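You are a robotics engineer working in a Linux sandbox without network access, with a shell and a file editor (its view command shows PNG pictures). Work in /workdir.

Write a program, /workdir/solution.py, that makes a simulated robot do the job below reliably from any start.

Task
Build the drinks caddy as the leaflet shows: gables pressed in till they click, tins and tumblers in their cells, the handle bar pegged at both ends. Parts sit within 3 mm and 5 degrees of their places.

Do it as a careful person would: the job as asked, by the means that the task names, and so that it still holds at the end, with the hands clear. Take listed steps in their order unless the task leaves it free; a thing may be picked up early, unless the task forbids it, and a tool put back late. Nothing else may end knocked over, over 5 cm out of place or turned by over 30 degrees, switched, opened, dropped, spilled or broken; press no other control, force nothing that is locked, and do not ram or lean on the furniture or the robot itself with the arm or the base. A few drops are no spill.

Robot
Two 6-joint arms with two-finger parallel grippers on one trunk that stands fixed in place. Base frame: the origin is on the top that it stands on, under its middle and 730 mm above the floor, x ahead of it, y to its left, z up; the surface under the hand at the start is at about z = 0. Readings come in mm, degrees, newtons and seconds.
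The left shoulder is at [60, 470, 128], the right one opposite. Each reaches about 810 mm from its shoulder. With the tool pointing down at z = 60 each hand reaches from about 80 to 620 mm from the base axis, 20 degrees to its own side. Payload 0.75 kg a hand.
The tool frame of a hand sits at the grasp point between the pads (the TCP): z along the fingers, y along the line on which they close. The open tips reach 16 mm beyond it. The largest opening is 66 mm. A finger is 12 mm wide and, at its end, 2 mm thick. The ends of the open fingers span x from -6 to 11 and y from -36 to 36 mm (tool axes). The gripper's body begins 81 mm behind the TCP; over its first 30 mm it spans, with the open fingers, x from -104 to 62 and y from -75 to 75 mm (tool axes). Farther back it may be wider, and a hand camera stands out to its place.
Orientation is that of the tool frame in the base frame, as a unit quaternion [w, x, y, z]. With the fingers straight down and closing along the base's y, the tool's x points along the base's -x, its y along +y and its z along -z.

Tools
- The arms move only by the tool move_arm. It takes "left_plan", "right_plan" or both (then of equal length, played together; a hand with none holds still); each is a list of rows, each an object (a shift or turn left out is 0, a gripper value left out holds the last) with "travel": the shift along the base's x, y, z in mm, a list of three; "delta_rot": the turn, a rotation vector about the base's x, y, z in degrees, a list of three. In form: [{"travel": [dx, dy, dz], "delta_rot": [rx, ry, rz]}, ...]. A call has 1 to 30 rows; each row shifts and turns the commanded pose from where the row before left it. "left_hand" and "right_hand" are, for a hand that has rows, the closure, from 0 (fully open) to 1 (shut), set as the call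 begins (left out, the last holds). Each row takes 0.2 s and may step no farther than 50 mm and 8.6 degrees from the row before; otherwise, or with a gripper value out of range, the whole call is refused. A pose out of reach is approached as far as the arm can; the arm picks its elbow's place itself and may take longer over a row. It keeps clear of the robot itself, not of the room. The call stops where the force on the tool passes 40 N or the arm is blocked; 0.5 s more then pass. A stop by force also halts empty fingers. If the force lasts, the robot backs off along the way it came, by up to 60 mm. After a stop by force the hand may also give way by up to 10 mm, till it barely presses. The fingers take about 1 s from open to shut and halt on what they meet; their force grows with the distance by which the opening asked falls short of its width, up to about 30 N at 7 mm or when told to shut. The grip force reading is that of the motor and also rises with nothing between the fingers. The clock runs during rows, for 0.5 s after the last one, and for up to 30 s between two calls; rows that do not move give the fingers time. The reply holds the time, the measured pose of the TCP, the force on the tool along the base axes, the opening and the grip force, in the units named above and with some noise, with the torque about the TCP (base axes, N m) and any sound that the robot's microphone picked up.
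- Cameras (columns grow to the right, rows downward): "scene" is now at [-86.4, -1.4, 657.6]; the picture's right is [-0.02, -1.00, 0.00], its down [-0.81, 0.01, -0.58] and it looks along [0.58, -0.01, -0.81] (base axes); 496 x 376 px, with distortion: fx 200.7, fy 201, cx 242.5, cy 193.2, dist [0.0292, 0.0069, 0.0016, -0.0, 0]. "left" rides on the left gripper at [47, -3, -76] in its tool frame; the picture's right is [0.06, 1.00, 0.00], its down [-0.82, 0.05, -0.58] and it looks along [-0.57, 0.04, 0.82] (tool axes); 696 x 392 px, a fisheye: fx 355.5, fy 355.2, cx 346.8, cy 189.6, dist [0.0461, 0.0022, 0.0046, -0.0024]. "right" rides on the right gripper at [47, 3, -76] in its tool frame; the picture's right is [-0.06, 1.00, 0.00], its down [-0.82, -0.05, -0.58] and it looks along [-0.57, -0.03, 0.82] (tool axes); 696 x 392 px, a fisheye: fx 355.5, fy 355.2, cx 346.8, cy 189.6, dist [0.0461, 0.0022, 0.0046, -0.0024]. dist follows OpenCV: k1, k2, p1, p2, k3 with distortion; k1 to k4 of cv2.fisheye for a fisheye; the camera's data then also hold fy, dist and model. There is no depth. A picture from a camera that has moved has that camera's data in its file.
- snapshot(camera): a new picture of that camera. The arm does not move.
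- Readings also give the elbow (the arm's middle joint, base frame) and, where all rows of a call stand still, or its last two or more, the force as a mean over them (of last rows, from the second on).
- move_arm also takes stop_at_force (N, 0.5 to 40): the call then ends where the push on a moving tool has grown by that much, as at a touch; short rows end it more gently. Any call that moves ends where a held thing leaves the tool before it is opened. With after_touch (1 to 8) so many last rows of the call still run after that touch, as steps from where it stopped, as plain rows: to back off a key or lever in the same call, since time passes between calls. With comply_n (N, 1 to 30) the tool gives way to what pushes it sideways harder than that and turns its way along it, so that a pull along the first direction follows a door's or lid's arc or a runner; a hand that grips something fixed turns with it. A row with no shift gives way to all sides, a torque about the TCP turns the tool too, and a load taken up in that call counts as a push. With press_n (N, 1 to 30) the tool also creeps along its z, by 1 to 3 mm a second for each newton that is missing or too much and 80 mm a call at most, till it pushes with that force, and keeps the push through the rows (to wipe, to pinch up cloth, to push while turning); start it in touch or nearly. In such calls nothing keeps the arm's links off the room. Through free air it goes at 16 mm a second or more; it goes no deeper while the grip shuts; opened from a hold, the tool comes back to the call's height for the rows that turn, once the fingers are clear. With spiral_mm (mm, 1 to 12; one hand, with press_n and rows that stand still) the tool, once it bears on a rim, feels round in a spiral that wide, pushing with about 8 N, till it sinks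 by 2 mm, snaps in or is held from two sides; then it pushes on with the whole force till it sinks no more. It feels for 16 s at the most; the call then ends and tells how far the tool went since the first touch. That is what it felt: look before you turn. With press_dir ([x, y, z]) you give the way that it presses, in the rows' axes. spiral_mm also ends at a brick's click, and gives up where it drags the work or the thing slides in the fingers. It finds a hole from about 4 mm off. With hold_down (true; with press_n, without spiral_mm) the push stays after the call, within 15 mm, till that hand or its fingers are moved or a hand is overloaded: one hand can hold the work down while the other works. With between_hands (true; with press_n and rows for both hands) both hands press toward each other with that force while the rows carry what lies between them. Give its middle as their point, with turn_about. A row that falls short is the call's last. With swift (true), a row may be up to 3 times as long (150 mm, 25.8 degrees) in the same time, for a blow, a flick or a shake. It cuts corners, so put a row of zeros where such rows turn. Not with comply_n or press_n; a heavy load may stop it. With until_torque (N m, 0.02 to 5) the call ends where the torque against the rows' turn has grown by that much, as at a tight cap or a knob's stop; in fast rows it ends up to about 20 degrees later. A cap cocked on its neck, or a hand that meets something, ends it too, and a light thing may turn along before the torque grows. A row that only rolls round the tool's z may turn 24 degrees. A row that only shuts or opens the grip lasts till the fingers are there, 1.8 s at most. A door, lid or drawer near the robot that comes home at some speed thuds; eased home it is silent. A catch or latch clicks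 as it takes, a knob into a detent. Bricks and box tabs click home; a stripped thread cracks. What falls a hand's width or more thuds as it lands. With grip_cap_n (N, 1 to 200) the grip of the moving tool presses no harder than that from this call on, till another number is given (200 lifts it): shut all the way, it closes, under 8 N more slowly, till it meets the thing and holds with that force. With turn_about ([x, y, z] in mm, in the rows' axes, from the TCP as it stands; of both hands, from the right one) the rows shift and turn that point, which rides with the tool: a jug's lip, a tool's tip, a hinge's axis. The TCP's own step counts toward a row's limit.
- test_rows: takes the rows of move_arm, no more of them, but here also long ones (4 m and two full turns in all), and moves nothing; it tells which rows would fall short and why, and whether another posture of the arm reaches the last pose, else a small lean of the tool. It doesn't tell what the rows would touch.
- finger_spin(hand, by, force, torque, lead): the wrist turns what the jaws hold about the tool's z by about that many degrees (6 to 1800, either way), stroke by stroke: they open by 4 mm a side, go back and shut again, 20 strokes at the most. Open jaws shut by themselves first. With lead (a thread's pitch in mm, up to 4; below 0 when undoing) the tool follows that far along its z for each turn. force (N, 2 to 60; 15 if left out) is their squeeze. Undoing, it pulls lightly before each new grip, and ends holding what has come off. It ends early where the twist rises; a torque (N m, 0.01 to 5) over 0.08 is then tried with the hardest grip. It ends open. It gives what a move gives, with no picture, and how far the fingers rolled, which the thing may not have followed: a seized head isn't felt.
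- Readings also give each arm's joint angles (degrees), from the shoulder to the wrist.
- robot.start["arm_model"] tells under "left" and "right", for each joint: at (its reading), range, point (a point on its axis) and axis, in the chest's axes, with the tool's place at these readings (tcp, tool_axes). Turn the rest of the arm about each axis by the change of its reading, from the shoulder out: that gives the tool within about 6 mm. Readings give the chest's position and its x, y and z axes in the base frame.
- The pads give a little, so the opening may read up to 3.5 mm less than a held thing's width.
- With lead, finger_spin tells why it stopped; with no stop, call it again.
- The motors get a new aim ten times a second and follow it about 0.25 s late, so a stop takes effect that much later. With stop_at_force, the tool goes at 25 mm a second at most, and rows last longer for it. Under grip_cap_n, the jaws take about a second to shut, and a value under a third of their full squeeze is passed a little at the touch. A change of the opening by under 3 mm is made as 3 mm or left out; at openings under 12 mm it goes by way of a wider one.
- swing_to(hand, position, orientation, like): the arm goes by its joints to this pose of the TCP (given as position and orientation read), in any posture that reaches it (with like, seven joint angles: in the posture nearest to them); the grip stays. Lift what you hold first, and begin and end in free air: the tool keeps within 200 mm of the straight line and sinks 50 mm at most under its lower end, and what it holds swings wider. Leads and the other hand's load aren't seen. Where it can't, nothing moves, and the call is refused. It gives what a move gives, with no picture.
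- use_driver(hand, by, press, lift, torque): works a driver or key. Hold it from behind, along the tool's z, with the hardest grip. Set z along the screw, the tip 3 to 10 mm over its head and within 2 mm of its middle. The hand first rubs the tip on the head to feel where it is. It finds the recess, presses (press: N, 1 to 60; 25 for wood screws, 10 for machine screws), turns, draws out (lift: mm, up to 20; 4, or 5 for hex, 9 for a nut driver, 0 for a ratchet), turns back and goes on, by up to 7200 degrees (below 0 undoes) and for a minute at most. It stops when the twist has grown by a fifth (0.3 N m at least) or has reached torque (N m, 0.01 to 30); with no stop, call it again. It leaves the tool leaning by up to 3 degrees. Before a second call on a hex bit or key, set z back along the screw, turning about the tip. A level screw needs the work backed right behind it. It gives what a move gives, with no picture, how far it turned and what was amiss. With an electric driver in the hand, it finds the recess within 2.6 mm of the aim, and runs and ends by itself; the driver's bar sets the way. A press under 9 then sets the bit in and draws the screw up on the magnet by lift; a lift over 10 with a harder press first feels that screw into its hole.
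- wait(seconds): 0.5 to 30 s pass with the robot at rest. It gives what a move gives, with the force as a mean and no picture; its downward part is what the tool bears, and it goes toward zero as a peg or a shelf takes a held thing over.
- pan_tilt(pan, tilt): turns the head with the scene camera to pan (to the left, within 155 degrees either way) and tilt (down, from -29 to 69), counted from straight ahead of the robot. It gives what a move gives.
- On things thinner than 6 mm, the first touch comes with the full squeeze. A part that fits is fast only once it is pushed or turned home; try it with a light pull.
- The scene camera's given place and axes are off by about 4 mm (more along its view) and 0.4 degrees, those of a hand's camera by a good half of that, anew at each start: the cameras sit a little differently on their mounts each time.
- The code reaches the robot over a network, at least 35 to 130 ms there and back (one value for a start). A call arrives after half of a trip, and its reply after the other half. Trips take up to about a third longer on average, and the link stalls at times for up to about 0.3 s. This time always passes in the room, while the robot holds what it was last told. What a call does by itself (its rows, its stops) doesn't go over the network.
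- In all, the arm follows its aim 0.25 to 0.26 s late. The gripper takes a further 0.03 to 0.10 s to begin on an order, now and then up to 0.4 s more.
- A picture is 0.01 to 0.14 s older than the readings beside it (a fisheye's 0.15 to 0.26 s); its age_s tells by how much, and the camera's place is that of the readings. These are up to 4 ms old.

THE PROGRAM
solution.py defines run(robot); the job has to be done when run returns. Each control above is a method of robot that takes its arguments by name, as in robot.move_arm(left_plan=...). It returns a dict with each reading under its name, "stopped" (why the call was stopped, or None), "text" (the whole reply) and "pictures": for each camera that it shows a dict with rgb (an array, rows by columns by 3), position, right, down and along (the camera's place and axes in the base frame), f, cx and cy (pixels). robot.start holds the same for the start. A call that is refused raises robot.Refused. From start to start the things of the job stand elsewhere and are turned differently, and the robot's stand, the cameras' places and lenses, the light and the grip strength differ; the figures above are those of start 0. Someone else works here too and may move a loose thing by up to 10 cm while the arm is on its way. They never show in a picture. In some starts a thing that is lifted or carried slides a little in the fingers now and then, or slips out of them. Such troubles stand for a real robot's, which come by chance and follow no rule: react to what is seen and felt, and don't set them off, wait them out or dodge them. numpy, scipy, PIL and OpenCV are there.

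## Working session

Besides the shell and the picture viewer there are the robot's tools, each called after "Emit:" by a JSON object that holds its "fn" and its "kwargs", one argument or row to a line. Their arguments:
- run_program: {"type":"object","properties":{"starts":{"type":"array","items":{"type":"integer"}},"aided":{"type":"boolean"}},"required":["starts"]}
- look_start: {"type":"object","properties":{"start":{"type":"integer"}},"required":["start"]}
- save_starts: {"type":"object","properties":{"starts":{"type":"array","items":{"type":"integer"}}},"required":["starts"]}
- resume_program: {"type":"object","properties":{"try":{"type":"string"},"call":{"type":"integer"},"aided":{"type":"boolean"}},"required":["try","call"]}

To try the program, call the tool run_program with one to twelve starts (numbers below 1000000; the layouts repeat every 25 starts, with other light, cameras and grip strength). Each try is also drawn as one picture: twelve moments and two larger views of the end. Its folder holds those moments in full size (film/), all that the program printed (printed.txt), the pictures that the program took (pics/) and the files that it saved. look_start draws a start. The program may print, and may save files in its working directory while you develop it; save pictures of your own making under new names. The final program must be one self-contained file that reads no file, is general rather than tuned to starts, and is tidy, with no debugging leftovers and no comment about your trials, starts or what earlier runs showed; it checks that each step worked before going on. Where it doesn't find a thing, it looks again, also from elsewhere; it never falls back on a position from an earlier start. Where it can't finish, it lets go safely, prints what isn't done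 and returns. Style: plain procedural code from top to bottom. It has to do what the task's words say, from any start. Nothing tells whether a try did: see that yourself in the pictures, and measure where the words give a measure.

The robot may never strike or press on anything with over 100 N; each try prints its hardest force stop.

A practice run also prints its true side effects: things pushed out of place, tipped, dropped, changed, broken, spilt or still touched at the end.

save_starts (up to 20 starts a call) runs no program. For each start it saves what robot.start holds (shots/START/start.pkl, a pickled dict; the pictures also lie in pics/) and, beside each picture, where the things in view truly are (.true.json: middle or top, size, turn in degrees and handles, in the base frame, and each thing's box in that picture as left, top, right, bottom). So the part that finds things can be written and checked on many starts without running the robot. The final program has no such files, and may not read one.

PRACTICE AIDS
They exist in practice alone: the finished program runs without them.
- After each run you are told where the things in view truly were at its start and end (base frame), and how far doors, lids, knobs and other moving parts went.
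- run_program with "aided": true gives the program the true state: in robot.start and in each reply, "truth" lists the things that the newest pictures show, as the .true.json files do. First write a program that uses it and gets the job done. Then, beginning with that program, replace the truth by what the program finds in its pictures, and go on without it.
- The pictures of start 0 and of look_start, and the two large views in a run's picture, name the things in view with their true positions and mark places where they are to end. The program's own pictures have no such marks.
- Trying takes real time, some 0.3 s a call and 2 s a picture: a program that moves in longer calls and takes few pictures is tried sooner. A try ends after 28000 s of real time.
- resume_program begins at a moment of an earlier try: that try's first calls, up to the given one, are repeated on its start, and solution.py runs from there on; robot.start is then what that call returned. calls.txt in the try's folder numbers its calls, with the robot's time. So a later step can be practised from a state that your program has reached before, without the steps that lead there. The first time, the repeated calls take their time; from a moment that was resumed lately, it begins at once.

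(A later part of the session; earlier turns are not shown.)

```bash
cd /workdir && cat src/h_measuring.py
```

```text
# ---------------------------------------------------------------- measuring with the hand cameras

PLAY = {"divider": [0.3, 0.3, 0.3, 1.2, 0.2, 0.2], "gable": [0.3, 0.3, 0.3, 1, 0.2, 0.2],
        "middle rail": [0.3, 0.3, 0.3, 0.5, 0.2, 0.1], "side rail": [0.3, 0.3, 0.3, 0.5, 0.2, 0.1],
        "bar": [0.7, 0.3, 0.3, 1, 0.1, 0.1], "peg": [0.5, 0.5, 1, 1, 1, 0]}
CAN_PLAY, RACK_PLAY = [1, 1, 0.3, 0.2, 0.2, 0], [3, 0.5, 0.3, 1.5, 0.2, 0.4]
SEEN, FOUND = 0.25, 0.35


def group_freedoms(job, base, doubt):
    """How a thing on the table, and each part that it carries, may be off. The parts start from their seats."""
    group = group_of(job, base)
    put_group(job, base, base.T)
    swing = 1.5 * math.degrees(doubt / norm(base.shape.high - base.shape.low))
    rise, tilt = max(1, 0.3 * doubt), 2 if base.kind == "peg" else max(0.2, 0.04 * doubt)
    if abs(wrap(lean(base.T), 90)) > 8:
        rise, tilt = doubt, swing
    middle = pose(apply(base.T, (base.shape.low + base.shape.high) / 2))
    whole = freedom([doubt, doubt, rise, tilt, tilt, swing * (lean(base.T) > 8 or base.kind not in CANS)], group, frame=middle)
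    return [whole] + [freedom(PLAY.get(part.kind, CAN_PLAY) if part.done else RACK_PLAY, [part]) for part in group[1:]]


def reaches_for(views, T, doubt):
    """How many pixels to either side of its expected place an edge is looked for, round by round."""
    grain = min(norm(T[:3, 3] - view.T[:3, 3]) / view.focus[0] for view in views)
    return int(min(30, max(6, 2.5 * doubt / grain))), 4, 3


def refine(job, base, views, doubt, tries=0):
    """Fits a thing and what it carries to pictures. The second picture's camera may be off against the first."""
    views = [Record(**dict(vars(view), screens=[Record(**vars(screen)) for screen in view.screens])) for view in views]
    freedoms = group_freedoms(job, base, doubt)
    freedoms += [freedom([2, 2, 2, 0.4, 0.4, 0.4], views=[view], frame=base.T) for view in views[1:]]
    return fit_widely(views, group_of(job, base), placed_bodies(job), freedoms, reaches_for(views, base.T, doubt), tries)


def note_seat(part):
    part.seat = inverse(part.base.T) @ part.T


def confirm(job, part, views, doubt):
    """Fits a thing to pictures, and looks round there unless it fits firmly. If it is not where it was, the step ends."""
    def worth(result):
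        return support(result, *group) + result.firmness

    base, before, fallen = part.base or part, part.T, part.kind in CANS and lean(part.T) > 45
    group, result = group_of(job, base), refine(job, base, views, doubt, tries=10)
    if base.kind in STANDING and not fallen and (result.firmness < FIRM or support(result, *group) < FOUND):
        base.last_seen = base.T
        found = find_standing(job, base, views[:1], before[:3, 3] - 220, before[:3, 3] + 220)
        if found and worth(found := refine(job, base, views, 3, tries=10)) > worth(result) + 0.05:
            result = found
        for body, T in zip(group, result.poses):
            body.T = T
    for lost in (base, part):
        if support(result, *group_of(job, lost)) < (SEEN if fallen else FOUND):
            distrust(job, lost)
            raise Trouble(f"the {lost.kind} is gone from its place")
    if part.base:
        note_seat(part)
    if norm(gap(before, part.T)[:3]) > 15:
        raise Trouble(f"the {part.kind} is not where it was")


def check_caddy(job):
    """Makes sure with the head camera that the caddy stands about as it did."""
    before = job.floor.T
    result = refine(job, job.floor, [look(job, "scene")], 4)
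    put_group(job, job.floor, before)
    if support(result, *group_of(job, job.floor)) < 0.45:
        lose(job, job.floor)
        raise Trouble("the caddy is not where it was")


def goal(job, part, seat):
    """Where a part is to end. A peg goes where the bar's hole is."""
    T, bar = job.floor.T @ seat, parts_of(job, "bar")[0]
    if part.kind != "peg":
        return T
    planned = apply(job.floor.T, [np.sign(seat[0, 3]) * HOLE_SPOT, 0, HOLE_HEIGHT])
    return shifted(T, min(apply(bar.T, [[-HOLE_SPOT, 0, 0], [HOLE_SPOT, 0, 0]]) - planned, key=norm))


def is_seated(job, part, seat):
    """Whether a part is in a seat. A can has to be well within the limit so long as it is easy to set it anew."""
    off, most = inverse(goal(job, part, seat)) @ part.T, 2.5
    askew = 0 if HANDLING[part.kind].round else abs(wrap(heading(off[:3, 0]), 180))
    if part.kind in CANS:
        most = 3.0 if parts_of(job, "bar")[0].done else min(2.6, 1.7 + 0.3 * part.retakes)
    return norm(off[:3, 3] * [1, 1, 0.6]) < most and max(lean(off), askew) < 4.5


def offset(job, part, seat):
    """How far a part is short of its seat, and how far its leading end is off to the side."""
    way = HANDLING[part.kind].way
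    T = inverse(goal(job, part, seat)) @ part.T
    end = -way * (-part.shape.corners @ way).max()
    off = apply(T, end) - end
    return off @ way, norm(off - (off @ way) * way)


def entered_seat(job, part):
    """The open seat, turned as a part is, through whose last opening that part has got; None if there is none."""
    rules = HANDLING[part.kind]
    for seat in open_seats(job, part.kind) if job.floor.T is not None else ():
        seat = min(seat @ rules.turns, key=lambda T: norm(gap(job.floor.T @ T, part.T)[3:]))
        short, aside = offset(job, part, seat)
        if abs(short) < rules.gates[-1] - 3 and aside < 8 and norm(gap(job.floor.T @ seat, part.T)[3:]) < 15:
            return seat
    return None


def shows_in_seat(job, part, views):
    """Measures a part that stands loose in the caddy; tells whether the pictures show it about there."""
    freedoms = [freedom(2.5 * np.array(PLAY.get(part.kind, CAN_PLAY)), [part])]
    freedoms += [freedom([1, 1, 1, 0.3, 0.3, 0.3], views=[view], frame=job.floor.T) for view in views[1:]]
    result = fit_widely(views, group_of(job, job.floor), placed_bodies(job), freedoms, reaches_for(views, part.T, 3), 3)
    return support(result, part) > (0.5 if part.kind == "peg" else SEEN)


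def check_seats(job, parts, views):
    """Checks that parts are in their seats, with a closer look where there is doubt. Any other is to be set in again."""
    def measure(parts, views):
        confirm(job, job.floor, views, 3)
        if parts_of(job, "bar")[0].done:
            measure_bar(job, views)
        return {id(part): shows_in_seat(job, part, views) for part in parts}

    shown = measure(parts, views)
    for part in [part for part in parts if not (shown[id(part)] and is_seated(job, part, part.seat))]:
        put_group(job, job.floor, job.floor.T)
        top = apply(part.T, (part.shape.high[2] - 15) * UP)
        if not measure([part], look_twice(job, top, (200, 250), part))[id(part)]:
            lose(job, part)
        elif not is_seated(job, part, part.seat):
            part.base, part.done, part.retakes = None, False, part.retakes + 1
    for part in parts:
        if not part.done:
            raise Trouble(f"the {part.kind} is off its place")


def hidden_share(eye, points, bodies):
    distances = np.linalg.norm(points - eye, axis=1)
    return (cast(bodies, eye, unit(points - eye))[0] < distances - 2).mean()


def telling_viewpoints(job, arm, part, places, choices, cost, avoided=(), screens=()):
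    """Free viewpoints that are cheap and from which little is hidden of a part at some places, the best first."""
    points = np.vstack([apply(T, part.shape.marks[::1 + len(part.shape.marks) // 50]) for T in places])
    others = [body for body in placed_bodies(job) if body is not part] + list(screens)
    free = itertools.islice(free_viewpoints(job, arm, choices, cost, avoided), 40)
    return sorted(free, key=lambda choice: cost(choice) + 60 * hidden_share((choice.T @ arm.camera)[:3, 3], points, others))


def inspect(job, arm, part, near):
    """A slanting picture of a part, from a viewpoint near a posture of an arm or else from the other hand."""
    def cost(choice):
        slant = 0.7 if HANDLING[part.kind].round else abs(rz(choice.azimuth)[:, 0] @ part.T[:3, 1])
        steep = 15 * (abs(choice.dip - 57) > 10)
        return 0.3 * np.abs(choice.q - near).max() + 0.1 * choice.distance + 40 * abs(slant - 0.7) + steep

    def look_with(looker):
        choices = viewpoints(job, looker, apply(part.T, part.shape.marks).mean(0), (35, 50, 65, 80), (210, 250, 300))
        return look_from(job, looker, telling_viewpoints(job, looker, part, [part.T], choices, cost))

    other = job.arms[OTHER[arm.hand]]
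    try:
        return look_with(arm)
    except NoWay:
        if other.holds:
            raise
    near = other.q
    return look_with(other)


def watch(job, arm, seat):
    """A picture from the other hand, brought to where it sees the held part's way in from the side and is clear of the arm."""
    def cost(choice):
        across = abs(rz(choice.azimuth)[:, 0] @ tool(arm)[:3, 1])
        return 0.05 * effort(watcher, choice.q) + 0.15 * choice.distance + 50 * (1 - across) + 0.5 * abs(choice.dip - 35)

    watcher, part, rules = job.arms[OTHER[arm.hand]], arm.holds, HANDLING[arm.holds.kind]
    choices = viewpoints(job, watcher, apply(seat, rules.gates[-1] * rules.way), (20, 35, 50), (180, 220, 270, 330),
                         range(0, 360, 15))
    path = postures(arm, place_poses(part.kind, seat, arm.grip[None])[0, 0])
    avoided = [body for q in [(arm.q + path[0]) / 2, *path] for body in arm_bodies(arm, q)]
    try:
        choices = telling_viewpoints(job, watcher, part, [seat @ rules.arrival, seat], choices, cost, avoided, arm_bodies(arm, path[0]))
        return look_from(job, watcher, choices, travel)
    except NoWay:
        park(job, watcher)
        return look(job, watcher.hand)


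def slip_freedom(arm, doubt):
    """How a held part may have slid between the pads; a small one turns more easily."""
    ease = np.clip(150 / norm(arm.holds.shape.high - arm.holds.shape.low), 1, 3)
    return freedom([doubt, 0.3, doubt, 0.7 * ease, doubt * ease, 0.7], [arm.holds], frame=tool(arm) @ pose(PAD))


def measure_bar(job, views):
    """Measures how the bar lies in the gables' holes."""
    bar = parts_of(job, "bar")[0]
    fit_widely(views, [bar], placed_bodies(job), [freedom([2.5, 0.3, 0.3, 1, 0.1, 0.1], [bar])], (8, 4, 3), 6)
    bar.seat = shifted(bar.seat, gap(bar.seat, inverse(job.floor.T) @ bar.T)[:3] * [1, 0, 0])


def find_in_fingers(job, arm, views, least):
    """Where the held part shows best, with at least some support, however it has slid or swung; None if nowhere."""
    part, pad, found = arm.holds, tool(arm) @ pose(PAD), [(least, None)]
    before, held = part.T, pose(-PAD) @ inverse(arm.grip)
    for angle in sorted(range(-84, 85, 12), key=abs):
        part.T = pad @ pose(R=ry(angle)) @ held
        result = fit_widely(views, [part], placed_bodies(job), [slip_freedom(arm, 7)], (24, 6, 4, 3), 1 if angle else 20)
        found.append((support(result, part) - 0.1 * bool(angle), part.T))
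        if result.firmness > FIRM:
            break
    part.T = before
    return max(found, key=lambda item: item[0])[1]


def check_swing(job, arm, view):
    """Makes sure, with a picture from the hand that holds it, that a part has not swung far round."""
    part, before = arm.holds, arm.holds.T
    shown = support(fit_widely([view], [part], placed_bodies(job), [slip_freedom(arm, 4)], (16, 4, 3), 2), part)
    part.T = before
    if shown < SEEN and (T := find_in_fingers(job, arm, [view], 0.55)) is not None:
        part.T, arm.grip = T, inverse(T) @ tool(arm)
        raise Trouble(f"the {part.kind} has slid in the fingers")


def measure_hold(job, arm, doubt):
    """Measures the caddy and the held part against the hand that holds it, with both hand cameras."""
    part, group, views = arm.holds, group_of(job, job.floor), [look(job, arm.hand), look(job, OTHER[arm.hand])]
    caddy, before = job.floor.T, part.T
    freedoms = [slip_freedom(arm, doubt), freedom([3, 3, 3, 0.5, 0.5, 0.5], views=views[1:], frame=caddy)]
    freedoms += group_freedoms(job, job.floor, doubt)
    result = fit_widely(views, group + [part], placed_bodies(job), freedoms, (int(4 + 3 * doubt), 4, 3))
    if support(result, *group) < FOUND:
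        part.T = before
        put_group(job, job.floor, caddy)
        raise Trouble("the caddy does not show where it should")
    shown = support(result, part)
    doubtful = shown < (SEEN if entered_seat(job, part) is not None else 0.55 if part.kind == "peg" else FOUND)
    if doubtful and (better := find_in_fingers(job, arm, views, max(SEEN, shown + 0.1))) is not None:
        part.T = better
    elif shown < SEEN:
        part.T = before
        raise Trouble(f"the {part.kind} does not show in the fingers")
    arm.grip = inverse(part.T) @ tool(arm)
    if part.kind == "peg":
        measure_bar(job, views)
    if norm(gap(before, part.T)[3:]) > 10:
        raise Trouble(f"the {part.kind} has turned in the fingers")


def measure_offer(job, giver, doubt):
    """Measures a held part against the hand that is to take it over."""
    part, views = giver.holds, [look(job, OTHER[giver.hand]), look(job, giver.hand)]
    freedoms = [slip_freedom(giver, doubt), freedom([2, 2, 2, 0.5, 0.5, 0.5], [part], views[1:], tool(giver))]
    result = fit_widely(views, [part], placed_bodies(job), freedoms, (int(8 + 4 * doubt), 4, 3))
    giver.grip = inverse(part.T) @ tool(giver)
    return result


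# ---------------------------------------------------------------- searching with the hand cameras

SEARCH_PATTERN = [np.zeros(3)] + [rz(angle)[:, 0] * radius for radius, angles in (
    (130, (0, 120, 240, 60, 180, 300)), (250, range(0, 360, 30))) for angle in angles]


def rest_poses(part):
    """The ways in which a part comes to rest on the table; a peg also rests in its rack."""
    turns = [np.eye(3), rx(86.7 if part.kind == "tumbler" else 90)] + [rx(180)] * (part.kind == "peg")
    poses = [pose(-(part.shape.corners @ R[2]).min() * UP, R) for R in turns]
    return poses + ([shifted(poses[0], 14 * UP), shifted(poses[1], 10 * UP)] if part.kind == "peg" else [])


def known_bodies(job):
    """The things whose places are known, and a hull round the leaflet, whose pictures could be taken for parts."""
    cells = np.argwhere(job.heights > 0)
    foot = np.c_[cells * CELL + CORNER, np.zeros(len(cells))]
    labels = ndimage.label(job.heights > 0)[0][job.heights > 0] * (foot[:, 0] > 450) * (np.abs(foot[:, 1]) < 400)
    leaflet = labels == 1 + np.argmax(np.bincount(labels, minlength=2)[1:])
    if leaflet.sum() < 100:
        return placed_bodies(job)
    corners = np.vstack([foot[leaflet], (foot + job.heights[job.heights > 0, None] * UP)[leaflet]])
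    return placed_bodies(job) + [new_body("leaflet", np.eye(4), make_shape("dark", [corners], 0))]


def patches(job, view, part):
    """Spots on the table where a picture shows a patch that may be the part, and that nothing known explains."""
    image = colour_map(view, part.shape.colour, expected_sight(view, known_bodies(job)))
    mask = ndimage.binary_opening(image > 0.1, iterations=1 + 2 * view.fisheye)
    _, _, stats, middles = cv2.connectedComponentsWithStats(np.uint8(mask))
    rays = rays_through(view, middles)
    distances = (25 - view.T[2, 3]) / np.minimum(rays[:, 2], -0.2)
    spots = view.T[:3, 3] + rays * distances[:, None]
    sizes = stats[:, cv2.CC_STAT_AREA] * (distances / view.focus[0]) ** 2 / np.sort(part.shape.high - part.shape.low)[1:].prod()
    on_table = (spots[:, 0] > 0) & (spots[:, :2] @ WALL_WAYS.T < job.walls).all(1) & (rays[:, 2] < -0.3)
    return list(spots[1:][(on_table & (sizes > 0.08) & (sizes < 2))[1:]])


def look_down(job, spot, distances, part=None, away_from=None):
    """A picture of a spot from above, in which a part there shows; if another is given, from well apart from that one."""
    free = [arm for arm in job.arms.values() if not arm.holds]
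    arm = job.arms[away_from.camera] if away_from else min(free, key=lambda arm: norm(spot - SHOULDER[arm.hand]))

    def cost(choice):
        apart = norm((choice.T @ arm.camera)[:3, 3] - away_from.T[:3, 3]) if away_from else 160
        return 0.1 * effort(arm, choice.q) + 0.3 * abs(apart - 160) + 0.5 * abs(choice.dip - (50 if part else 70))

    choices = viewpoints(job, arm, spot, (45, 58, 70, 85), distances)
    return look_from(job, arm, telling_viewpoints(job, arm, part, [part.T], choices, cost) if part
                     else free_viewpoints(job, arm, choices, cost))


def look_twice(job, spot, distances, part=None):
    first = look_down(job, spot, distances, part)
    return [first, look_down(job, spot, distances + (distances[-1] + 50,), part, first)]


def measure_rack(job, views):
    """Measures the rack of the rails and pegs anew, if the pictures show it."""
    rack, before = job.racks[1], job.racks[1].T
    if support(refine(job, rack, views, 4), *group_of(job, rack)) < SEEN:
        put_group(job, rack, before)


def sunk_share(job, part):
    """How much of a part's core would lie in the table or in other things; what sticks out below it may be in a hole."""
    core = part.shape.marks[part.shape.marks[:, 2] > (0 if lean(part.T) < 12 else -np.inf)]
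    points = apply(part.T, (core + core.mean(0)) / 2)
    depths = [depth_in(body.shape, apply(inverse(body.T), points)) for body in fixed_obstacles(job, [part])]
    return (np.min(depths + [above_ground(job, points)], axis=0) < -2).mean()


def lid_signs(tin, T, view):
    """How much a picture speaks for a tin's lid being where a pose has it: by its painted top and the bare ring under it."""
    def paint(points):
        return hue_of(sample(view.rgb, project(view, apply(T, points)))) @ usual / (usual @ usual)

    eye, usual = apply(inverse(T), view.T[:3, 3]), np.array(HUES[tin.shape.colour])
    side = [[rz(heading(eye) + angle) @ [26.5, 0, z] for angle in range(-40, 41, 5)] for z in np.arange(65, 80, 0.5)]
    band = np.median(paint(np.array(side)), axis=1)
    ring = (np.minimum(band[:-10], band[10:]) - band[5:-5]).max()
    return ring + max(0, unit(eye - 88 * UP)[2]) * (np.median(paint(round_piece((15, 88)))) - 0.4)


def lid_first(tin, views):
    """The pose of a tin, turned end for end if the pictures show its lid at the other end."""
    return max((tin.T, tin.T @ pose(92 * UP, rx(180))), key=lambda T: sum(lid_signs(tin, T, view) for view in views))


def stands_out(job, tumbler, view):
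    """By how much a picture looks more like steel where a tumbler would show than round it; its outline tells little."""
    middle = apply(tumbler.T, 42 * UP)
    rays = unit(middle + np.random.default_rng(7).uniform(-55, 55, (1500, 3)) - view.T[:3, 3])
    pixels, met = project(view, view.T[:3, 3] + rays), cast([tumbler] + view.screens + fixed_obstacles(job, [tumbler]), view.T[:3, 3], rays)[1]
    steel, shown = likeness(sample(view.rgb, pixels), "steel"), in_picture(view, pixels, 2)
    inside, outside = shown & (met == 0), shown & ((met < 0) | (met > len(view.screens)))
    return steel[inside].sum() / (inside.sum() + 30) - steel[outside].sum() / (outside.sum() + 30)


def try_pose(job, part, views, T, doubt):
    """Fits a part to pictures, beginning at a pose; returns how well it shows there, less some doubt, and the pose."""
    part.T = T
    refine(job, part, views, 4, tries=3)
    result = refine(job, part, views, 2)
    if part.kind in LIDS:
        part.T = lid_first(part, views)
    doubt += sunk_share(job, part) + 0.1 * misses_near(job, part.kind, part.T) + (part.kind in CANS) * lean(part.T) / 1200
    if part.kind == "tumbler":
        doubt += 0.45 - 1.4 * np.mean([stands_out(job, part, view) for view in views])
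    return Record(score=support(result, part) + 0.3 * result.firmness - doubt, T=part.T)


def find_in_views(job, part, views, spot):
    """Looks for a part in pictures of a spot: lying anyhow, where it was before, or in a seat. Tells whether it is there."""
    radius = 25 + norm(part.shape.high - part.shape.low) / 2
    low, high = [*(spot[:2] - radius), 0], [*(spot[:2] + radius), 20 + radius]
    seats = open_seats(job, part.kind) if next_kind(job) == part.kind else []
    guesses = [part.came_from, part.last_seen] + [goal(job, part, seat) for seat in seats]
    if part.kind == "peg" and job.racks[1].T is not None:
        measure_rack(job, views)
        guesses += [job.racks[1].T @ pose([x, 50, 40]) for x in (-30, 30)]
    known, middle = known_bodies(job), pose((part.shape.low + part.shape.high) / 2)
    guesses = [T for T in guesses if T is not None and norm(T[:2, 3] - spot[:2]) < radius]
    guesses += [T @ rest for rest in rest_poses(part) for T, _ in hunt(views, [new_body(part.kind, rest)], low, high, known)]
    part.base = None
    found = [Record(score=0)] + [try_pose(job, part, views, T, 0) for T in guesses]
    found += [try_pose(job, part, views, T, 0.08) for T in hunt_fallen(views, part.shape, low, high, known, 4)]
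    for _ in range(2 * (part.kind in PLATES + RAILS)):
        if 0.2 < (best := max(found, key=lambda item: item.score)).score < 0.9:
            found += [try_pose(job, part, views, best.T @ middle @ pose(R=R) @ inverse(middle), 0.08)
                      for R in (np.eye(3), rx(180), ry(180), rz(180))]
    best = max(found, key=lambda item: item.score)
    part.T = best.T if best.score > 0.5 else None
    return part.T is not None


def look_closely(job, part, spot):
    """Looks for a part in two close pictures of a spot; tells whether it is there."""
    with contextlib.suppress(NoWay):
        views = look_twice(job, spot * [1, 1, 0] + 25 * UP, (210, 260) if part.kind == "peg" else (280, 330))
        return find_in_views(job, part, views, spot)
    return False


def search(job, parts, middle, looks, views=()):
    """Looks round a spot, ever farther out, and closely at each patch that may be one of some like parts."""
    def pictures():
        yield from views
        for step in SEARCH_PATTERN[:looks]:
            with contextlib.suppress(NoWay):
                yield look_down(job, (middle + step) * [1, 1, 0] + 20 * UP, (300, 360))

    missing, checked = [part for part in parts if part.T is None], []
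    for view in pictures() if missing else ():
        for spot in sorted(patches(job, view, missing[0]), key=lambda spot: norm(spot - middle))[:4]:
            if all(norm(spot - other) > 25 for other in checked) and norm(spot - middle) < 150 + 15 * looks:
                checked.append(spot)
                if look_closely(job, missing[0], spot):
                    checked[-1] = missing.pop(0).T[:3, 3]
            if not missing:
                return
```

```bash
cd /workdir && cat src/i_handling.py; ./lf 052_start171 545 610 200
```

```text
# ---------------------------------------------------------------- taking and handing over

def grasp(job, arm, part, hold, grip):
    """Goes the last stretch to a part, shuts the fingers on it and returns the grip as it has come out.

    Where that fails, they open and draw back."""
    set_opening(job, arm, hold.opening)
    target = part.T @ grip
    for back, pace in ((24, 12), (8, 8), (0, 4)):
        stopped = go(job, arm, target @ pose(-back * UP), pace)["stopped"]
        off = gap(np.eye(4), inverse(target) @ tool(arm))
        if stopped or off[2] + back < -4:
            back_off(job, arm, 50 - back)
            raise Trouble(f"the fingers met something on their way to the {part.kind}")
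    set_opening(job, arm, 0)
    if abs(arm.opening - (hold.width - 1.5)) > max(3.5, hold.width / 8):
        set_opening(job, arm, hold.opening)
        back_off(job, arm, 50)
        raise Trouble(f"the fingers did not get the {part.kind}")
    return grip @ twist(off * [1, 0, 1, 0, 1, 0])


def seize(job, plan):
    """Looks at a part from the side and from before the grasp, and grasps it; returns the grip."""
    arm, part, grip = plan.arm, plan.part, plan.turn @ plan.grip
    first = inspect(job, arm, part, postures(arm, part.T @ grip))
    confirm(job, part, [first], 8)
    job.failed_picks.append(plan)
    reach(job, arm, part.T @ grip @ pose(-50 * UP))
    confirm(job, part, [look(job, arm.hand)] + [first] * (part.kind == "peg" or lean(part.T) > 45), 2)
    if spare_of(postures(arm, pick_poses(part, grip[None])[0, 0])).min() < 1.5:
        raise Trouble(f"the {part.kind} is out of reach with this grip")
    grip = inverse(plan.turn) @ grasp(job, arm, part, plan.hold, grip)
    job.failed_picks.clear()
    return grip


def take(job, plan):
    arm, part = plan.arm, plan.part
    arm.grip, arm.holds, arm.hold = seize(job, plan), part, plan.hold
    part.base, part.done, part.came_from = None, False, part.T
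    carry(arm)
    if entered_seat(job, part) is None:
        go(job, arm, shifted(tool(arm), 45 * UP), 10, free=False)


def let_go(job, arm, retreat):
    """Opens the fingers to where they have most room on both sides, and draws them back."""
    def room(opening):
        fingers = hand_points(opening)[:-len(PALM_POINTS)]
        points = apply(tool(arm), np.vstack([fingers - back * UP for back in (0, 10, 20)]))
        return room_for(NOWHERE, points, np.zeros(len(points)), obstacles(job, arm), 5)

    arm.holds = None
    set_opening(job, arm, max((min(arm.opening + more, FULL_OPENING) for more in (7, 9, 11, 13)), key=room))
    back_off(job, arm, retreat)


def hand_over(job, over):
    """Passes the held part to the other hand."""
    giver, taker = over.giver.arm, over.arm
    part = giver.holds
    reach(job, giver, over.meeting.T @ giver.grip)
    giver.grip = inverse(over.turn) @ giver.grip
    carry(giver)
    travel(job, taker, part.T @ over.grip @ pose(-50 * UP), winding=True, **closure(taker, FULL_OPENING))
    for doubt in (4, 1.5):
        if support(measure_offer(job, giver, doubt), part) < SEEN:
            raise Trouble(f"the {part.kind} does not show in the fingers")
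        go(job, taker, part.T @ over.grip @ pose(-40 * UP), 8, still=2)
    taker.grip, taker.holds, taker.hold = grasp(job, taker, part, over.hold, over.grip), part, over.hold
    let_go(job, giver, 90)


def sweep_out(job, peg, plan):
    """Pushes a peg that lies wedged in its rack out onto the table, with shut fingers."""
    rack = job.racks[1]
    views = [inspect(job, plan.arm, peg, postures(plan.arm, rack.T @ plan.poses[0]))]
    measure_rack(job, views)
    confirm(job, peg, views, 8)
    if not (plan := plan_sweep(job, peg)):
        return
    arm, (above, start, *_, end, away) = plan.arm, plan.poses
    reach(job, arm, rack.T @ above, **closure(arm, 0))
    measure_rack(job, [look(job, arm.hand)])
    go(job, arm, rack.T @ above, 8, still=3)
    if go(job, arm, rack.T @ start, 6)["stopped"] or norm(gap(tool(arm), rack.T @ start)[:3]) > 4:
        go(job, arm, rack.T @ above, 10, free=False)
        raise Trouble("the fingers met something on their way into the rack")
    go(job, arm, rack.T @ end, 6, free=False)
    go(job, arm, shifted(tool(arm), gap(end, away)[:3]), 10, free=False)
    peg.T = rack.T @ pose([np.sign(end[0, 3]) * 125, 23, 0])
    lose(job, peg)


def set_aside(job, arm):
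    """Lays the held part on a free spot of the table, unless it is in its seat's opening, and lets go of it."""
    part, random = arm.holds, np.random.default_rng(6)
    if entered_seat(job, part) is not None:
        return let_go(job, arm, HANDLING[part.kind].retreat)
    as_held = pose(-(part.shape.corners @ part.T[2, :3]).min() * UP, part.T[:3, :3])
    spots = random.uniform([150, -450, -180], [550, 450, 180], (4000, 3))
    bodies, points = fixed_obstacles(job, [part]), hand_points(arm.opening + 8)
    choices = []
    for lying in (rest_poses(part)[part.kind not in (*CANS, "bar")], as_held):
        places = flat_poses(spots) @ pose(-12 * UP) @ lying @ random.choice(HANDLING[part.kind].turns, len(spots))
        outlines = places[:, None, :2, 3] + part.shape.marks[::5] @ np.swapaxes(places[:, :2, :3], -1, -2)
        roomy = sample(free_table(job, [part]), (outlines - CORNER)[..., ::-1] / FINE).min(1)
        tools = places[np.argsort(-roomy)[:300]] @ arm.grip
        cost, row = best_row(job, arm, np.stack([pose(60 * UP) @ tools, tools, tools @ pose(-50 * UP)], 1), points, bodies)
        choices.append((cost + 100 * (lying is as_held), tools[row]))
    cost, target = min(choices, key=lambda choice: choice[0])
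    if cost == np.inf:
        raise Trouble(f"there is no room to lay the {part.kind} down")
    reach(job, arm, shifted(target, 60 * UP))
    for height, pace in ((10, 10), (0, 4)):
        go(job, arm, shifted(target, height * UP), pace, free=False)
    let_go(job, arm, 50)


# ---------------------------------------------------------------- setting in

BAR_SHORT = 3.0


def advance(job, arm, seat, short, pace, free=False):
    """Leads the held part along its way till it is that far short of its seat; tells by how much it stays behind."""
    part = arm.holds
    go(job, arm, goal(job, part, seat) @ pose(short * HANDLING[part.kind].way) @ arm.grip, pace, free=free)
    return offset(job, part, seat)[0] - short


def above_caddy(job, arm, T):
    """A free pose of the tool near the given one, with the held part above the caddy; that one if there is none."""
    part = arm.holds
    top = max(apply(body.T, body.shape.corners)[:, 2].max() for body in group_of(job, job.floor))
    rise = max(0, top + 15 - apply(T @ inverse(arm.grip), part.shape.corners)[:, 2].min())
    points, bodies = hand_points(arm.opening, part, arm.grip), fixed_obstacles(job, [part])
    for distance, angle in itertools.product(range(0, 200, 25), range(0, 360, 45)):
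        q = joints_for(arm, shifted(T, rz(angle) @ [distance, 0, rise]), 3)
        if q is not None and np.abs(q - postures(arm, T)).max() < 90 and clearance(job, arm, [q], points, bodies) > 8:
            return tool(arm, q)
    return T


def arrive(job, arm, seat):
    """Brings the held part above the caddy and, if that stands as it did, before its seat; measures both there."""
    part, grip, arrival = arm.holds, arm.grip, HANDLING[arm.holds.kind].arrival
    reach(job, arm, above_caddy(job, arm, goal(job, part, seat) @ arrival @ grip))
    check_caddy(job)
    views = [watch(job, arm, job.floor.T @ seat), look(job, arm.hand)]
    confirm(job, job.floor, views, 5)
    check_swing(job, arm, views[1])
    travel(job, arm, goal(job, part, seat) @ arrival @ grip, winding=True)
    measure_hold(job, arm, 4)
    if norm(gap(grip, arm.grip)[:3]) > 6:
        raise Trouble(f"the {part.kind} has slid in the fingers")


def feel_round(job, arm):
    """Lets the held part, which bears on a rim, feel round for the opening, and measures where that has led."""
    send(job, arm, [], 10, press_n=6, spiral_mm=4, press_dir=[0, 0, -1])
    lose_command(arm)
    measure_hold(job, arm, 7)
    measure_hold(job, arm, 2)


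def try_gate(job, arm, seat, gate, attempt):
    """Leads the held part on into a narrow opening; tells whether all of it got in.

    The arm does not feel it when the bar pushes the caddy along, or a rail catches at one end and swings."""
    part, way = arm.holds, HANDLING[arm.holds.kind].way
    if part.kind not in ("bar", *RAILS):
        return advance(job, arm, seat, gate - 6, 3) < 3.5
    advance(job, arm, seat, gate - (9 if part.kind == "bar" else 8 + attempt / 2), 3)
    measure_hold(job, arm, 5 if part.kind == "bar" else 3)
    behind = (apply(inverse(goal(job, part, seat)) @ part.T, part.shape.corners) - part.shape.corners) @ way
    return behind.max() < gate - (4 if part.kind == "bar" else 5)


def pass_gate(job, arm, seat, gate):
    """Brings the held part through a narrow opening: it is measured before it, and drawn back where it meets the rim."""
    rules = HANDLING[arm.holds.kind]
    free, across = gate == rules.gates[0], np.cross(rules.way, [0, 1, 0])
    for attempt in range(7):
        advance(job, arm, seat, gate + 8, 8, free and not attempt)
        measure_hold(job, arm, 1.5)
        aimed = seat @ pose((attempt > 2) * turn(90 * attempt * rules.way) @ across)
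        for beyond in (4.5, 2, 5, 2, 5, 2):
            advance(job, arm, aimed, gate + beyond, 3, free)
            if beyond == 2 and offset(job, arm.holds, aimed)[1] < rules.slack:
                break
        if try_gate(job, arm, aimed, gate, attempt):
            return
        if attempt % 2 and arm.holds.kind in PLATES:
            feel_round(job, arm)
            if offset(job, arm.holds, seat)[0] < gate - 3:
                return
    raise Trouble(f"the {arm.holds.kind} does not go in")


def check_slant(job, arm):
    """A side rail that sticks aslant would wedge under a push far from its higher end; it is taken anew near that end."""
    def height(pick):
        return apply(rail.T @ pick.turn @ pick.grip, PAD)[2]

    rail, hold = arm.holds, arm.hold
    if abs(rail.T[2, 0]) * 99 - rail.T[2, 0] * apply(arm.grip, PAD)[0] > 3.5:
        let_go(job, arm, 45)
        picks = [pick_choice(job, arm, rail, hold, number) for number in range(len(hold.grips))]
        take(job, min(picks, key=lambda pick: pick.cost - 20 * height(pick)))
        raise Trouble(f"the {rail.kind} sticks aslant")


def press_down(job, arm, seat, most):
    """Pushes the held part down ever harder, up to a force or till it is home, and eases off."""
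    part, q = arm.holds, postures(arm, shifted(tool(arm), -UP))
    for force in range(5, most + 1, 5):
        stopped = bear_on(job, arm, q, -force * UP)["stopped"]
        if stopped or (job.clicked if part.kind == "gable" else offset(job, part, seat)[0] < -0.5):
            break
    bear_on(job, arm, arm.q, 0 * UP)


def slide_bar(job, arm, seat, short, distance):
    """Slides the bar, by the held peg that is that far short of its seat, till that is at a distance from the middle."""
    bar, outward = parts_of(job, "bar")[0], np.sign(seat[0, 3]) * job.floor.T[:3, 0]
    advance(job, arm, seat, short, 4)
    before, T = arm.holds.T[:3, 3], goal(job, arm.holds, seat) @ pose(short * UP)
    go(job, arm, shifted(T, (distance - (T - job.floor.T)[:3, 3] @ outward) * outward) @ arm.grip, 2, free=False)
    bar.T = shifted(bar.T, (arm.holds.T[:3, 3] - before) @ outward * outward)
    note_seat(bar)


def lower_can(job, arm, seat):
    """Stands the held can in the middle of its cell; if it strays at the touch, it is left just above the floor."""
    for attempt in range(5):
        advance(job, arm, seat, 7, 8, free=True)
        measure_hold(job, arm, 1.5)
        advance(job, arm, seat, 3, 3, free=True)
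        if attempt < 2:
            advance(job, arm, seat, -1.5, 4)
        measure_hold(job, arm, 1.5)
        short, aside = offset(job, arm.holds, seat)
        if short < 2.5 + attempt and aside < 1.3 + 0.2 * attempt:
            return
    raise Trouble(f"the {arm.holds.kind} does not go home")


def bring_home(job, arm, seat):
    """Leads the held part the last stretch, and measures that it has got there.

    A gable has to click. A peg whose head is past the gable's top sinks the rest of the way by itself."""
    part = arm.holds
    end = BAR_SHORT if part.kind == "bar" else 0
    for attempt in range(4):
        if part.kind == "peg" and abs(apply(inverse(job.floor.T), goal(job, part, seat)[:3, 3])[0]) < HOLE_SPOT + 0.5 + attempt:
            slide_bar(job, arm, seat, 16, HOLE_SPOT + 1.3 + 0.5 * attempt)
        if part.kind != "side rail" or attempt or advance(job, arm, seat, 7, 4) < 4:
            advance(job, arm, seat, end or -1.5, 4)
        if part.kind == "gable" and not job.clicked:
            press_down(job, arm, seat, 30)
        elif attempt and part.kind not in ("bar", "peg") and offset(job, part, seat)[0] > 1.2:
            press_down(job, arm, seat, 10 * attempt)
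        if part.kind == "gable" and job.clicked:
            return
        measure_hold(job, arm, 1.5)
        short, aside = offset(job, part, seat)
        off = abs(short - end) if part.kind == "bar" else max(abs(short), aside)
        if part.kind != "gable" and off < {"peg": 4, "bar": 2.5}.get(part.kind, 1.6 + 0.3 * attempt):
            return
        if part.kind == "side rail":
            check_slant(job, arm)
        advance(job, arm, seat, end + 5, 4)
    raise Trouble(f"the {part.kind} does not go home")


def set_in(job, arm, seat):
    """Leads the held part into its seat, or further home; where it does not get in, it is drawn back."""
    rules, entered = HANDLING[arm.holds.kind], entered_seat(job, arm.holds) is not None
    job.clicked = False
    if entered:
        watch(job, arm, job.floor.T @ seat)
        measure_hold(job, arm, 2)
    else:
        arrive(job, arm, seat)
    try:
        if not entered:
            advance(job, arm, seat, rules.gates[0] + rules.hover - 4, 12, free=True)
            for gate in rules.gates:
                pass_gate(job, arm, seat, gate)
        (lower_can if arm.holds.kind in CANS else bring_home)(job, arm, seat)
    except Trouble:
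        if arm.holds and entered_seat(job, arm.holds) is None:
            advance(job, arm, seat, rules.gates[0] + rules.hover, 8)
        raise


def move_caddy(job):
    """Slides the caddy, by one of its boards, to where the rest of the job is clearly easier, if there is such a place."""
    job.stand, plan = job.floor.T, plan_drag(job)
    if plan:
        arm, other = plan.arm, job.arms[OTHER[plan.arm.hand]]
        park(job, other)
        seize(job, plan)
        hold = inverse(job.floor.T) @ tool(arm)
        try:
            park(job, other)
            follow(job, arm, drag_rows(job, arm, plan.way, hold), still=2, free=False)
        finally:
            job.stand = tool(arm) @ inverse(hold)
            put_group(job, job.floor, job.stand)
            let_go(job, arm, HANDLING[plan.part.kind].retreat)
        confirm(job, job.floor, [look(job, arm.hand)], 5)
545 let go 51.3 -> 64.3
546 fit 164 confirm all:83 err 1.4 firm 0.67
546 fit 165 shows_in_seat all:83 err 0.3 firm 0.60
546 seats [('tum', [-0.3, 1.2, 0.4])]
546 trueseats [[-0.6, 1.6]]
546 after [ 234. -20. -130.]
546 ==== tumbler
546 plan ('right', 24) 0.3s
548 fit 166 confirm tu:65 all:65 err 1.3 firm 0.52
550 fit 167 confirm tu:64 all:64 err 0.8 firm 0.48
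550 grasp tumbler right 53 [ 540.3 -332.4 2.2] lean 1 tool [ 0.26 0.06 -0.96]
555 got [-0.6 0.2 0.1 0.1 0.2 0. ] 51.8
557 STOP stopped in row 8 (right hand): the held thing left the tool; the commanded pose is now the measured one
557 TROUBLE tumbler the left arm was stopped on its way ['set_in', 'arrive', 'reach', 'make_way']
557 ==== tumbler
559 TROUBLE tumbler the tumbler slipped out of the fingers ['set_in', 'arrive', 'reach', 'travel']
564 patch [302. 9. 204.] tumbler (([268., 41., 23.]), ([ 0.72, -0.7 , 0.06]))
564 ==== tumbler
564 plan None 2.7s
564 TROUBLE tumbler no arm can get at the tumbler ['pick_up']
567 patch [298. 12. 25.] tumbler (([265., 43., 22.]), ([ 0.72, -0.69, 0.06]))
567 ==== tumbler
567 move_caddy [ 234. -20. -130.] [ 234. -20. -130.]
567 plan None 2.7s
567 TROUBLE tumbler no arm can get at the tumbler ['pick_up']
571 patch [296. 14. 25.] tumbler False
585 patch [329. -5. 25.] tumbler False
589 patch [272. -72. 25.] tumbler False
593 patch [202. 45. 25.] tumbler (([264., 42., 23.]), ([ 0.75, -0.66, 0.06]))
593 ==== tumbler
593 move_caddy [ 234. -20. -130.] [ 234. -20. -130.]
593 plan None 3.4s
593 TROUBLE tumbler no arm can get at the tumbler ['pick_up']
598 patch [295. 14. 25.] tumbler (([268., 44., 23.]), ([ 0.74, -0.67, 0.06]))
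598 ==== tumbler
598 move_caddy [ 234. -20. -130.] [ 234. -20. -130.]
598 plan None 3.1s
598 TROUBLE tumbler no arm can get at the tumbler ['pick_up']
598 Traceback (most recent call last):
599 cpu 305.568409231
```

```bash
cd /workdir && cat dev/ov.py | head -80; ls runs/052_start171/ | head -30; grep -h "left the tool" runs/05*/log.txt runs/04*/log.txt | cut -c1-110 | awk '{$1="";print}' | sed 's/row [0-9]*/row N/' | sort | uniq -c; grep -h -A2 "left the tool" runs/05*/log.txt runs/04*/log.txt | grep TROUBLE | cut -c1-140
```

```text
import sys; sys.path.insert(0,'/workdir/dev')
from dbg import *
exec(source())
def draw(view,bodies,scale=2,col=(0,255,255)):
    im=cv2.resize(view.rgb.clip(0,255).astype(np.uint8),None,fx=scale,fy=scale,interpolation=cv2.INTER_CUBIC)
    eye=view.T[:3,3]
    for b in bodies:
        s=b.shape; p=apply(b.T,s.marks); r=unit(p-eye); f1=((s.one@b.T[:3,:3].T)*r).sum(1)<0; f2=((s.two@b.T[:3,:3].T)*r).sum(1)<0
        ok=np.where((s.one*s.two).sum(1)>.9,f1!=f2,f1|f2)
        d=cast(bodies,eye,r)[0]; ok&=d>np.linalg.norm(p-eye,axis=1)-1
        for u in project(view,p[ok]):
            if abs(u).max()<3000: cv2.circle(im,tuple(int(c) for c in np.round(((u+.5)*scale-.5)*16)),14,col,-1,cv2.LINE_AA,4)
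    return im[::-1,::-1].copy() if view.fisheye else im
import json
KIND={'caddy floor':'floor','handle bar':'bar','handle peg':'peg','orange powder tin':'orange tin','lemon powder tin':'lemon tin','berry powder tin':'berry tin','steel tumbler':'tumbler'}
def from_truth(things,racks=True):
    out=[]; seen=set()
    for t in things:
        k=KIND.get(t['name'],t['name']); c=np.array(t['centre'],float)
        if k not in SHAPES or (k,tuple(c)) in seen: continue
        seen.add((k,tuple(c)))
        R=rz(t['yaw']+(90 if k in('divider','gable') else 0)); s=SHAPES[k]
        b=new_body(k,pose(c-R@((s.low+s.high)/2),R)); b.tilt=t['tilt']; out.append(b)
    if racks:
        m=[b for b in out if b.kind=='middle rail']; sr=[b for b in out if b.kind=='side rail']
        if m and sr:
            T=m[0].T.copy(); T[2,3]=0
            if apply(inverse(T),sr[0].T[:3,3])[1]>0: T=T@pose(R=rz(180))
            out.append(new_body('rail rack',T))
        d=sorted([b for b in out if b.kind=='divider'],key=lambda b:b.T[1,3])
        if len(d)==2:
            T=d[0].T.copy(); T[2,3]=0
            if T[1,1]<0: T=T@pose(R=rz(180))
            out.append(new_body('plate rack',T@pose([0,67.5,0])))
    return out
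def shot(s):
    S=pickle.load(open(f'/workdir/shots/{s}/start.pkl','rb')); th=[]
    for c in ['scene','left','right']: th+=json.load(open(f'/workdir/shots/{s}/pics/000_{c}.true.json'))['things']
    return S,from_truth(th)
SHOTS=list(range(30))+list(range(50,55))+list(range(75,80))
def show(view,res,scale=2,gain=1.3):
    im=cv2.resize((view.rgb*gain).clip(0,255).astype(np.uint8),None,fx=scale,fy=scale,interpolation=cv2.INTER_CUBIC)
    for m in res.marks:
        if m.view is view:
            for u,h in zip(project(view,m.points),m.hits):
                cv2.circle(im,tuple(int(c) for c in np.round(((u+.5)*scale-.5)*16)),14,(0,255,255) if h else (255,0,255),-1,cv2.LINE_AA,4)
    return im[::-1,::-1].copy() if view.fisheye else im
CAL={'left':([0.73,-0.07,-0.14,-1.58,0.9,0.03],[-0.39,-1.07,0.51,-0.34,0.1,0.08]),'right':([-0.69,-0.21,0.12,1.51,-0.07,-2.66],[-1.1,0.49,-0.14,-0.3,0.04,0.04])}
def log_views(run,cal=CAL):
    L=load(run); out=[]; tag=''
    for n,k,r in L:
        if n=='note': tag=k.get('tag','')
        if 'left_position' in r: last=r
        if n=='snapshot':
            h=k['camera']; P=r['pictures'][h]; Ts={g:forward(g,read_joints(g,last)+cal[g][0]) for g in HANDS}; scr=[]
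            for g in HANDS: scr+=gripper_bodies(Ts[g],last[g+'_grip_width'])[:2 if g==h else 3]
            T=given_pose(P) if h=='scene' else Ts[h]@inverse(forward(h,read_joints(h,last)))@given_pose(P)@twist(np.array(cal[h][1]))
            v=new_view(h,P,T,scr); v.tag=tag; v.tools=Ts; out.append(v)
    return out
def hook_views(run):
    """views as the program saw them"""
    L=load(run); out=[]
    for i,(n,k,r) in enumerate(L):
        if n=='note' and 'screens' in k:
            h,P=list(L[i-1][2]['pictures'].items())[0]; scr=[]
            for g in HANDS: scr+=arm_bodies(Record(hand=g,q=k['qs'][g],offsets=0,base=k.get('bases',{}).get(g,np.eye(4)),opening=k['op'][g]))[:2 if g==h else 9]
            v=new_view(h,P,k['T'],scr); v.raw=P; v.rgb=v.rgb*(k['gain'] if np.ndim(k['gain']) else 1); v.k=k; v.who=k['who']; v.call=sum(1 for x in L[1:i] if x[0]!='note'); out.append(v)
    return out
def top_view(v,z=0,res=3,xr=(-250,850),yr=(-800,900)):
    x,y=np.meshgrid(np.arange(xr[1],xr[0],-res),np.arange(yr[1],yr[0],-res),indexing='ij'); u=project(v,np.stack([x,y,0*x+z],-1))
    im=(sample(v.rgb,u)*in_picture(v,u)[...,None]).clip(0,255).astype(np.uint8)
    for a in range(-200,xr[1],100): im[int((xr[1]-a)/res),::3]=255
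    for a in range(yr[0]//100*100+100,yr[1],100): im[::3 if a else 1,int((yr[1]-a)/res)]=255
    return im
def truth_job(s):
    S,B=shot(s); job=new_job(Record(start=S)); B=list(B)
    for b in job.bodies:
        if b.base is None:
            m=[x for x in B if x.kind==b.kind]
            if m: b.T=m[0].T; B=[x for x in B if x is not m[0]]
calls.txt
cp_149.pkl
cp_189.pkl
cp_239.pkl
cp_259.pkl
cp_281.pkl
cp_316.pkl
cp_351.pkl
cp_394.pkl
cp_431.pkl
cp_474.pkl
cp_511.pkl
cp_54.pkl
cp_546.pkl
cp_557.pkl
cp_559.pkl
cp_564.pkl
cp_567.pkl
cp_593.pkl
cp_598.pkl
cp_92.pkl
film
film.png
fits
log.pkl
log.txt
pics
printed.txt
solution.py
      1  1070] STOP stopped in row N (right hand): the held thing left the tool; the commanded pose is now the mea
      1  1074] STOP stopped in row N (left hand): the held thing left the tool; the commanded pose is now the mea
      1  1075] STOP stopped in row N (right hand): the held thing left the tool; the commanded pose is now the mea
      1  1158] STOP stopped in row N (right hand): the held thing left the tool; the commanded pose is now the mea
      1  187] STOP stopped in row N (left hand): the held thing left the tool; the commanded pose is now the measu
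      1  276] STOP stopped in row N (left hand): the held thing left the tool; the commanded pose is now the measu
      1  285] STOP stopped in row N (left hand): the held thing left the tool; the commanded pose is now the measu
      1  341] STOP stopped in row N (left hand): the held thing left the tool; the commanded pose is now the measu
      1  466] STOP stopped in row N (right hand): the held thing left the tool; the commanded pose is now the meas
      1  497] STOP stopped in row N (right hand): the held thing left the tool; the commanded pose is now the meas
      1  512] STOP stopped in row N (right hand): the held thing left the tool; the commanded pose is now the meas
      1  558] STOP stopped in row N (right hand): the held thing left the tool; the commanded pose is now the meas
      1  582] STOP stopped in row N (right hand): the held thing left the tool; the commanded pose is now the meas
      1  664] STOP stopped in row N (right hand): the held thing left the tool; the commanded pose is now the meas
[146 341] TROUBLE divider the divider slipped out of the fingers ['pick_up', 'take', 'take', 'go']
[67 187] TROUBLE divider the divider slipped out of the fingers ['set_in', 'arrive', 'reach', 'travel']
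[246 497] TROUBLE side rail the side rail slipped out of the fingers ['pick_up', 'take', 'go', 'follow']
[591 1075] TROUBLE tumbler the tumbler slipped out of the fingers ['pick_up', 'take', 'go', 'follow']
[278 582] TROUBLE side rail the side rail slipped out of the fingers ['pick_up', 'take', 'go', 'follow']
[557 1070] TROUBLE tumbler the left arm was stopped on its way ['set_in', 'arrive', 'reach', 'make_way']
[328 664] TROUBLE side rail the side rail slipped out of the fingers ['pick_up', 'take', 'go', 'follow']
[114 276] TROUBLE divider the divider slipped out of the fingers ['pick_up', 'take', 'go', 'follow']
[585 1074] TROUBLE tumbler the tumbler slipped out of the fingers ['set_in', 'arrive', 'reach', 'travel']
[225 466] TROUBLE middle rail the middle rail slipped out of the fingers ['pick_up', 'take', 'go', 'follow']
[597 1158] TROUBLE tumbler the tumbler slipped out of the fingers ['pick_up', 'take', 'go', 'follow']
[113 285] TROUBLE divider the divider slipped out of the fingers ['pick_up', 'take', 'go', 'follow']
[262 558] TROUBLE side rail the side rail slipped out of the fingers ['pick_up', 'take', 'go', 'follow']
```

```bash
cd /workdir && cat dev/tumb.py; grep -n "def depth_in" -A14 src/b_shapes.py; grep -n "def hunt_fallen" -A45 src/c_vision.py
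```

```text
import sys,glob; sys.path.insert(0,'/workdir/dev')
import ov; from ov import *
_t=ov.try_pose; LOG=[]
def tp(job,part,views,T,d):
    r=_t(job,part,views,T,d); LOG.append((float(round(r.score,2)),[round(float(stands_out(job,part,v)),2) for v in views],apply(r.T,42*UP).round().astype(int).tolist(),round(lean(r.T)))); return r
ov.try_pose=tp
for f in sorted(glob.glob('runs/0[45]*/case_*.pkl')):
    C=pickle.load(open(f,'rb'))
    if C['bodies'][C['part']][0]!='tumbler' or not C['truth']: continue
    known=[apply(b[1],42*UP) for b in C['bodies'] if b[0]=='tumbler' and b[1] is not None]
    tr=[t for t in C['truth'] if all(norm(k-t[1])>20 for k in known) and norm(C['spot'][:2]-t[1][:2])<110]
    name=f[5:].replace('/case_','/')[:-4]
    if not tr and name[-7:] not in('159/601','159/628','159/636','157/984'): continue
    job,part,views,spot,truth=case(name); LOG.clear()
    r=find_in_views(job,part,views,spot); LOG.sort(key=lambda x:-x[0])
    near=[x for x in LOG if tr and norm(np.array(x[2])-tr[0][1])<12]
    print(name[-8:],[t[1]+[t[3]] for t in tr],'best',LOG[:1],'near',near[:1],flush=True)
23:def depth_in(shape, points):
24-    """How far points lie outside a shape (near corners, somewhat less); negative inside."""
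25-    heights = points @ shape.planes[:, :3].T + shape.planes[:, 3]
26-    return np.maximum.reduceat(heights, shape.firsts, axis=1).min(1)
27-
28-
29-def make_shape(colour, pieces, spacing=5.0):
30-    planes, firsts, marks = [], [], []
31-    for corners in pieces:
32-        hull = ConvexHull(corners)
33-        firsts.append(len(planes))
34-        planes += list(hull.equations[np.unique(hull.equations.round(4) + 0, axis=0, return_index=True)[1]])
35-        for i, j in itertools.product(range(len(hull.simplices)) if spacing else (), range(3)):
36-            one, two = hull.equations[i, :3], hull.equations[hull.neighbors[i, j], :3]
37-            if i < hull.neighbors[i, j] and one @ two < 0.9999:
385:def hunt_fallen(views, shape, low, high, known, count):
386-    """Poses of any kind, best first, at which a part would cover most of its colour and least of any other."""
387-    def merits(poses, blur):
388-        points = core @ np.swapaxes(poses[:, :3, :3], 1, 2) + poses[:, None, :3, 3]
389-        total = -np.maximum(0, -points[..., 2].min(1)) / 30 - np.maximum(0, points[..., 2].min(1) - 60) / 100
390-        for view, image, sight in zip(views, images, sights):
391-            rays, pixels = points - view.T[:3, 3], project(view, points)
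392-            distances = np.linalg.norm(rays, axis=2)
393-            shown = sample(softened(view, image, poses[0, :3, 3], blur), pixels) * (distances < sample(sight.depth, pixels) + 8)
394-            total += (shown * (np.abs(rays @ poses[:, :3, :3]) @ unit(1 / extent)) * 300 ** 2 / distances ** 3).mean(1)
395-        return total
396-
397-    random, sights = np.random.default_rng(2), [expected_sight(view, known) for view in views]
398-    extent = shape.high - shape.low
399-    core = random.uniform(shape.low, shape.high, (1000, 3))
400-    core = core[depth_in(shape, core) < 0][:150]
401-    images = [colour_map(view, shape.colour, sight) for view, sight in zip(views, sights)]
402-    seeds = likely_spots(views, images, low, high, random)
403-    return [T for T, _ in evolve(core, seeds, merits, np.ones(6), count, random)] if len(seeds) else []
404-
405-
406-def apart(poses, scores, distance, lever):
407-    """The numbers of the best poses, leaving out those near a better one; a turn counts by the lever."""
408-    spots = np.hstack([poses[:, :3, 3], lever * poses[:, :3, 0]])
409-    left, chosen = np.argsort(-scores), []
410-    while len(left) and len(chosen) < 60:
411-        chosen.append(left[0])
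412-        left = left[np.linalg.norm(spots[left] - spots[left[0]], axis=1) > distance]
413-    return chosen
```

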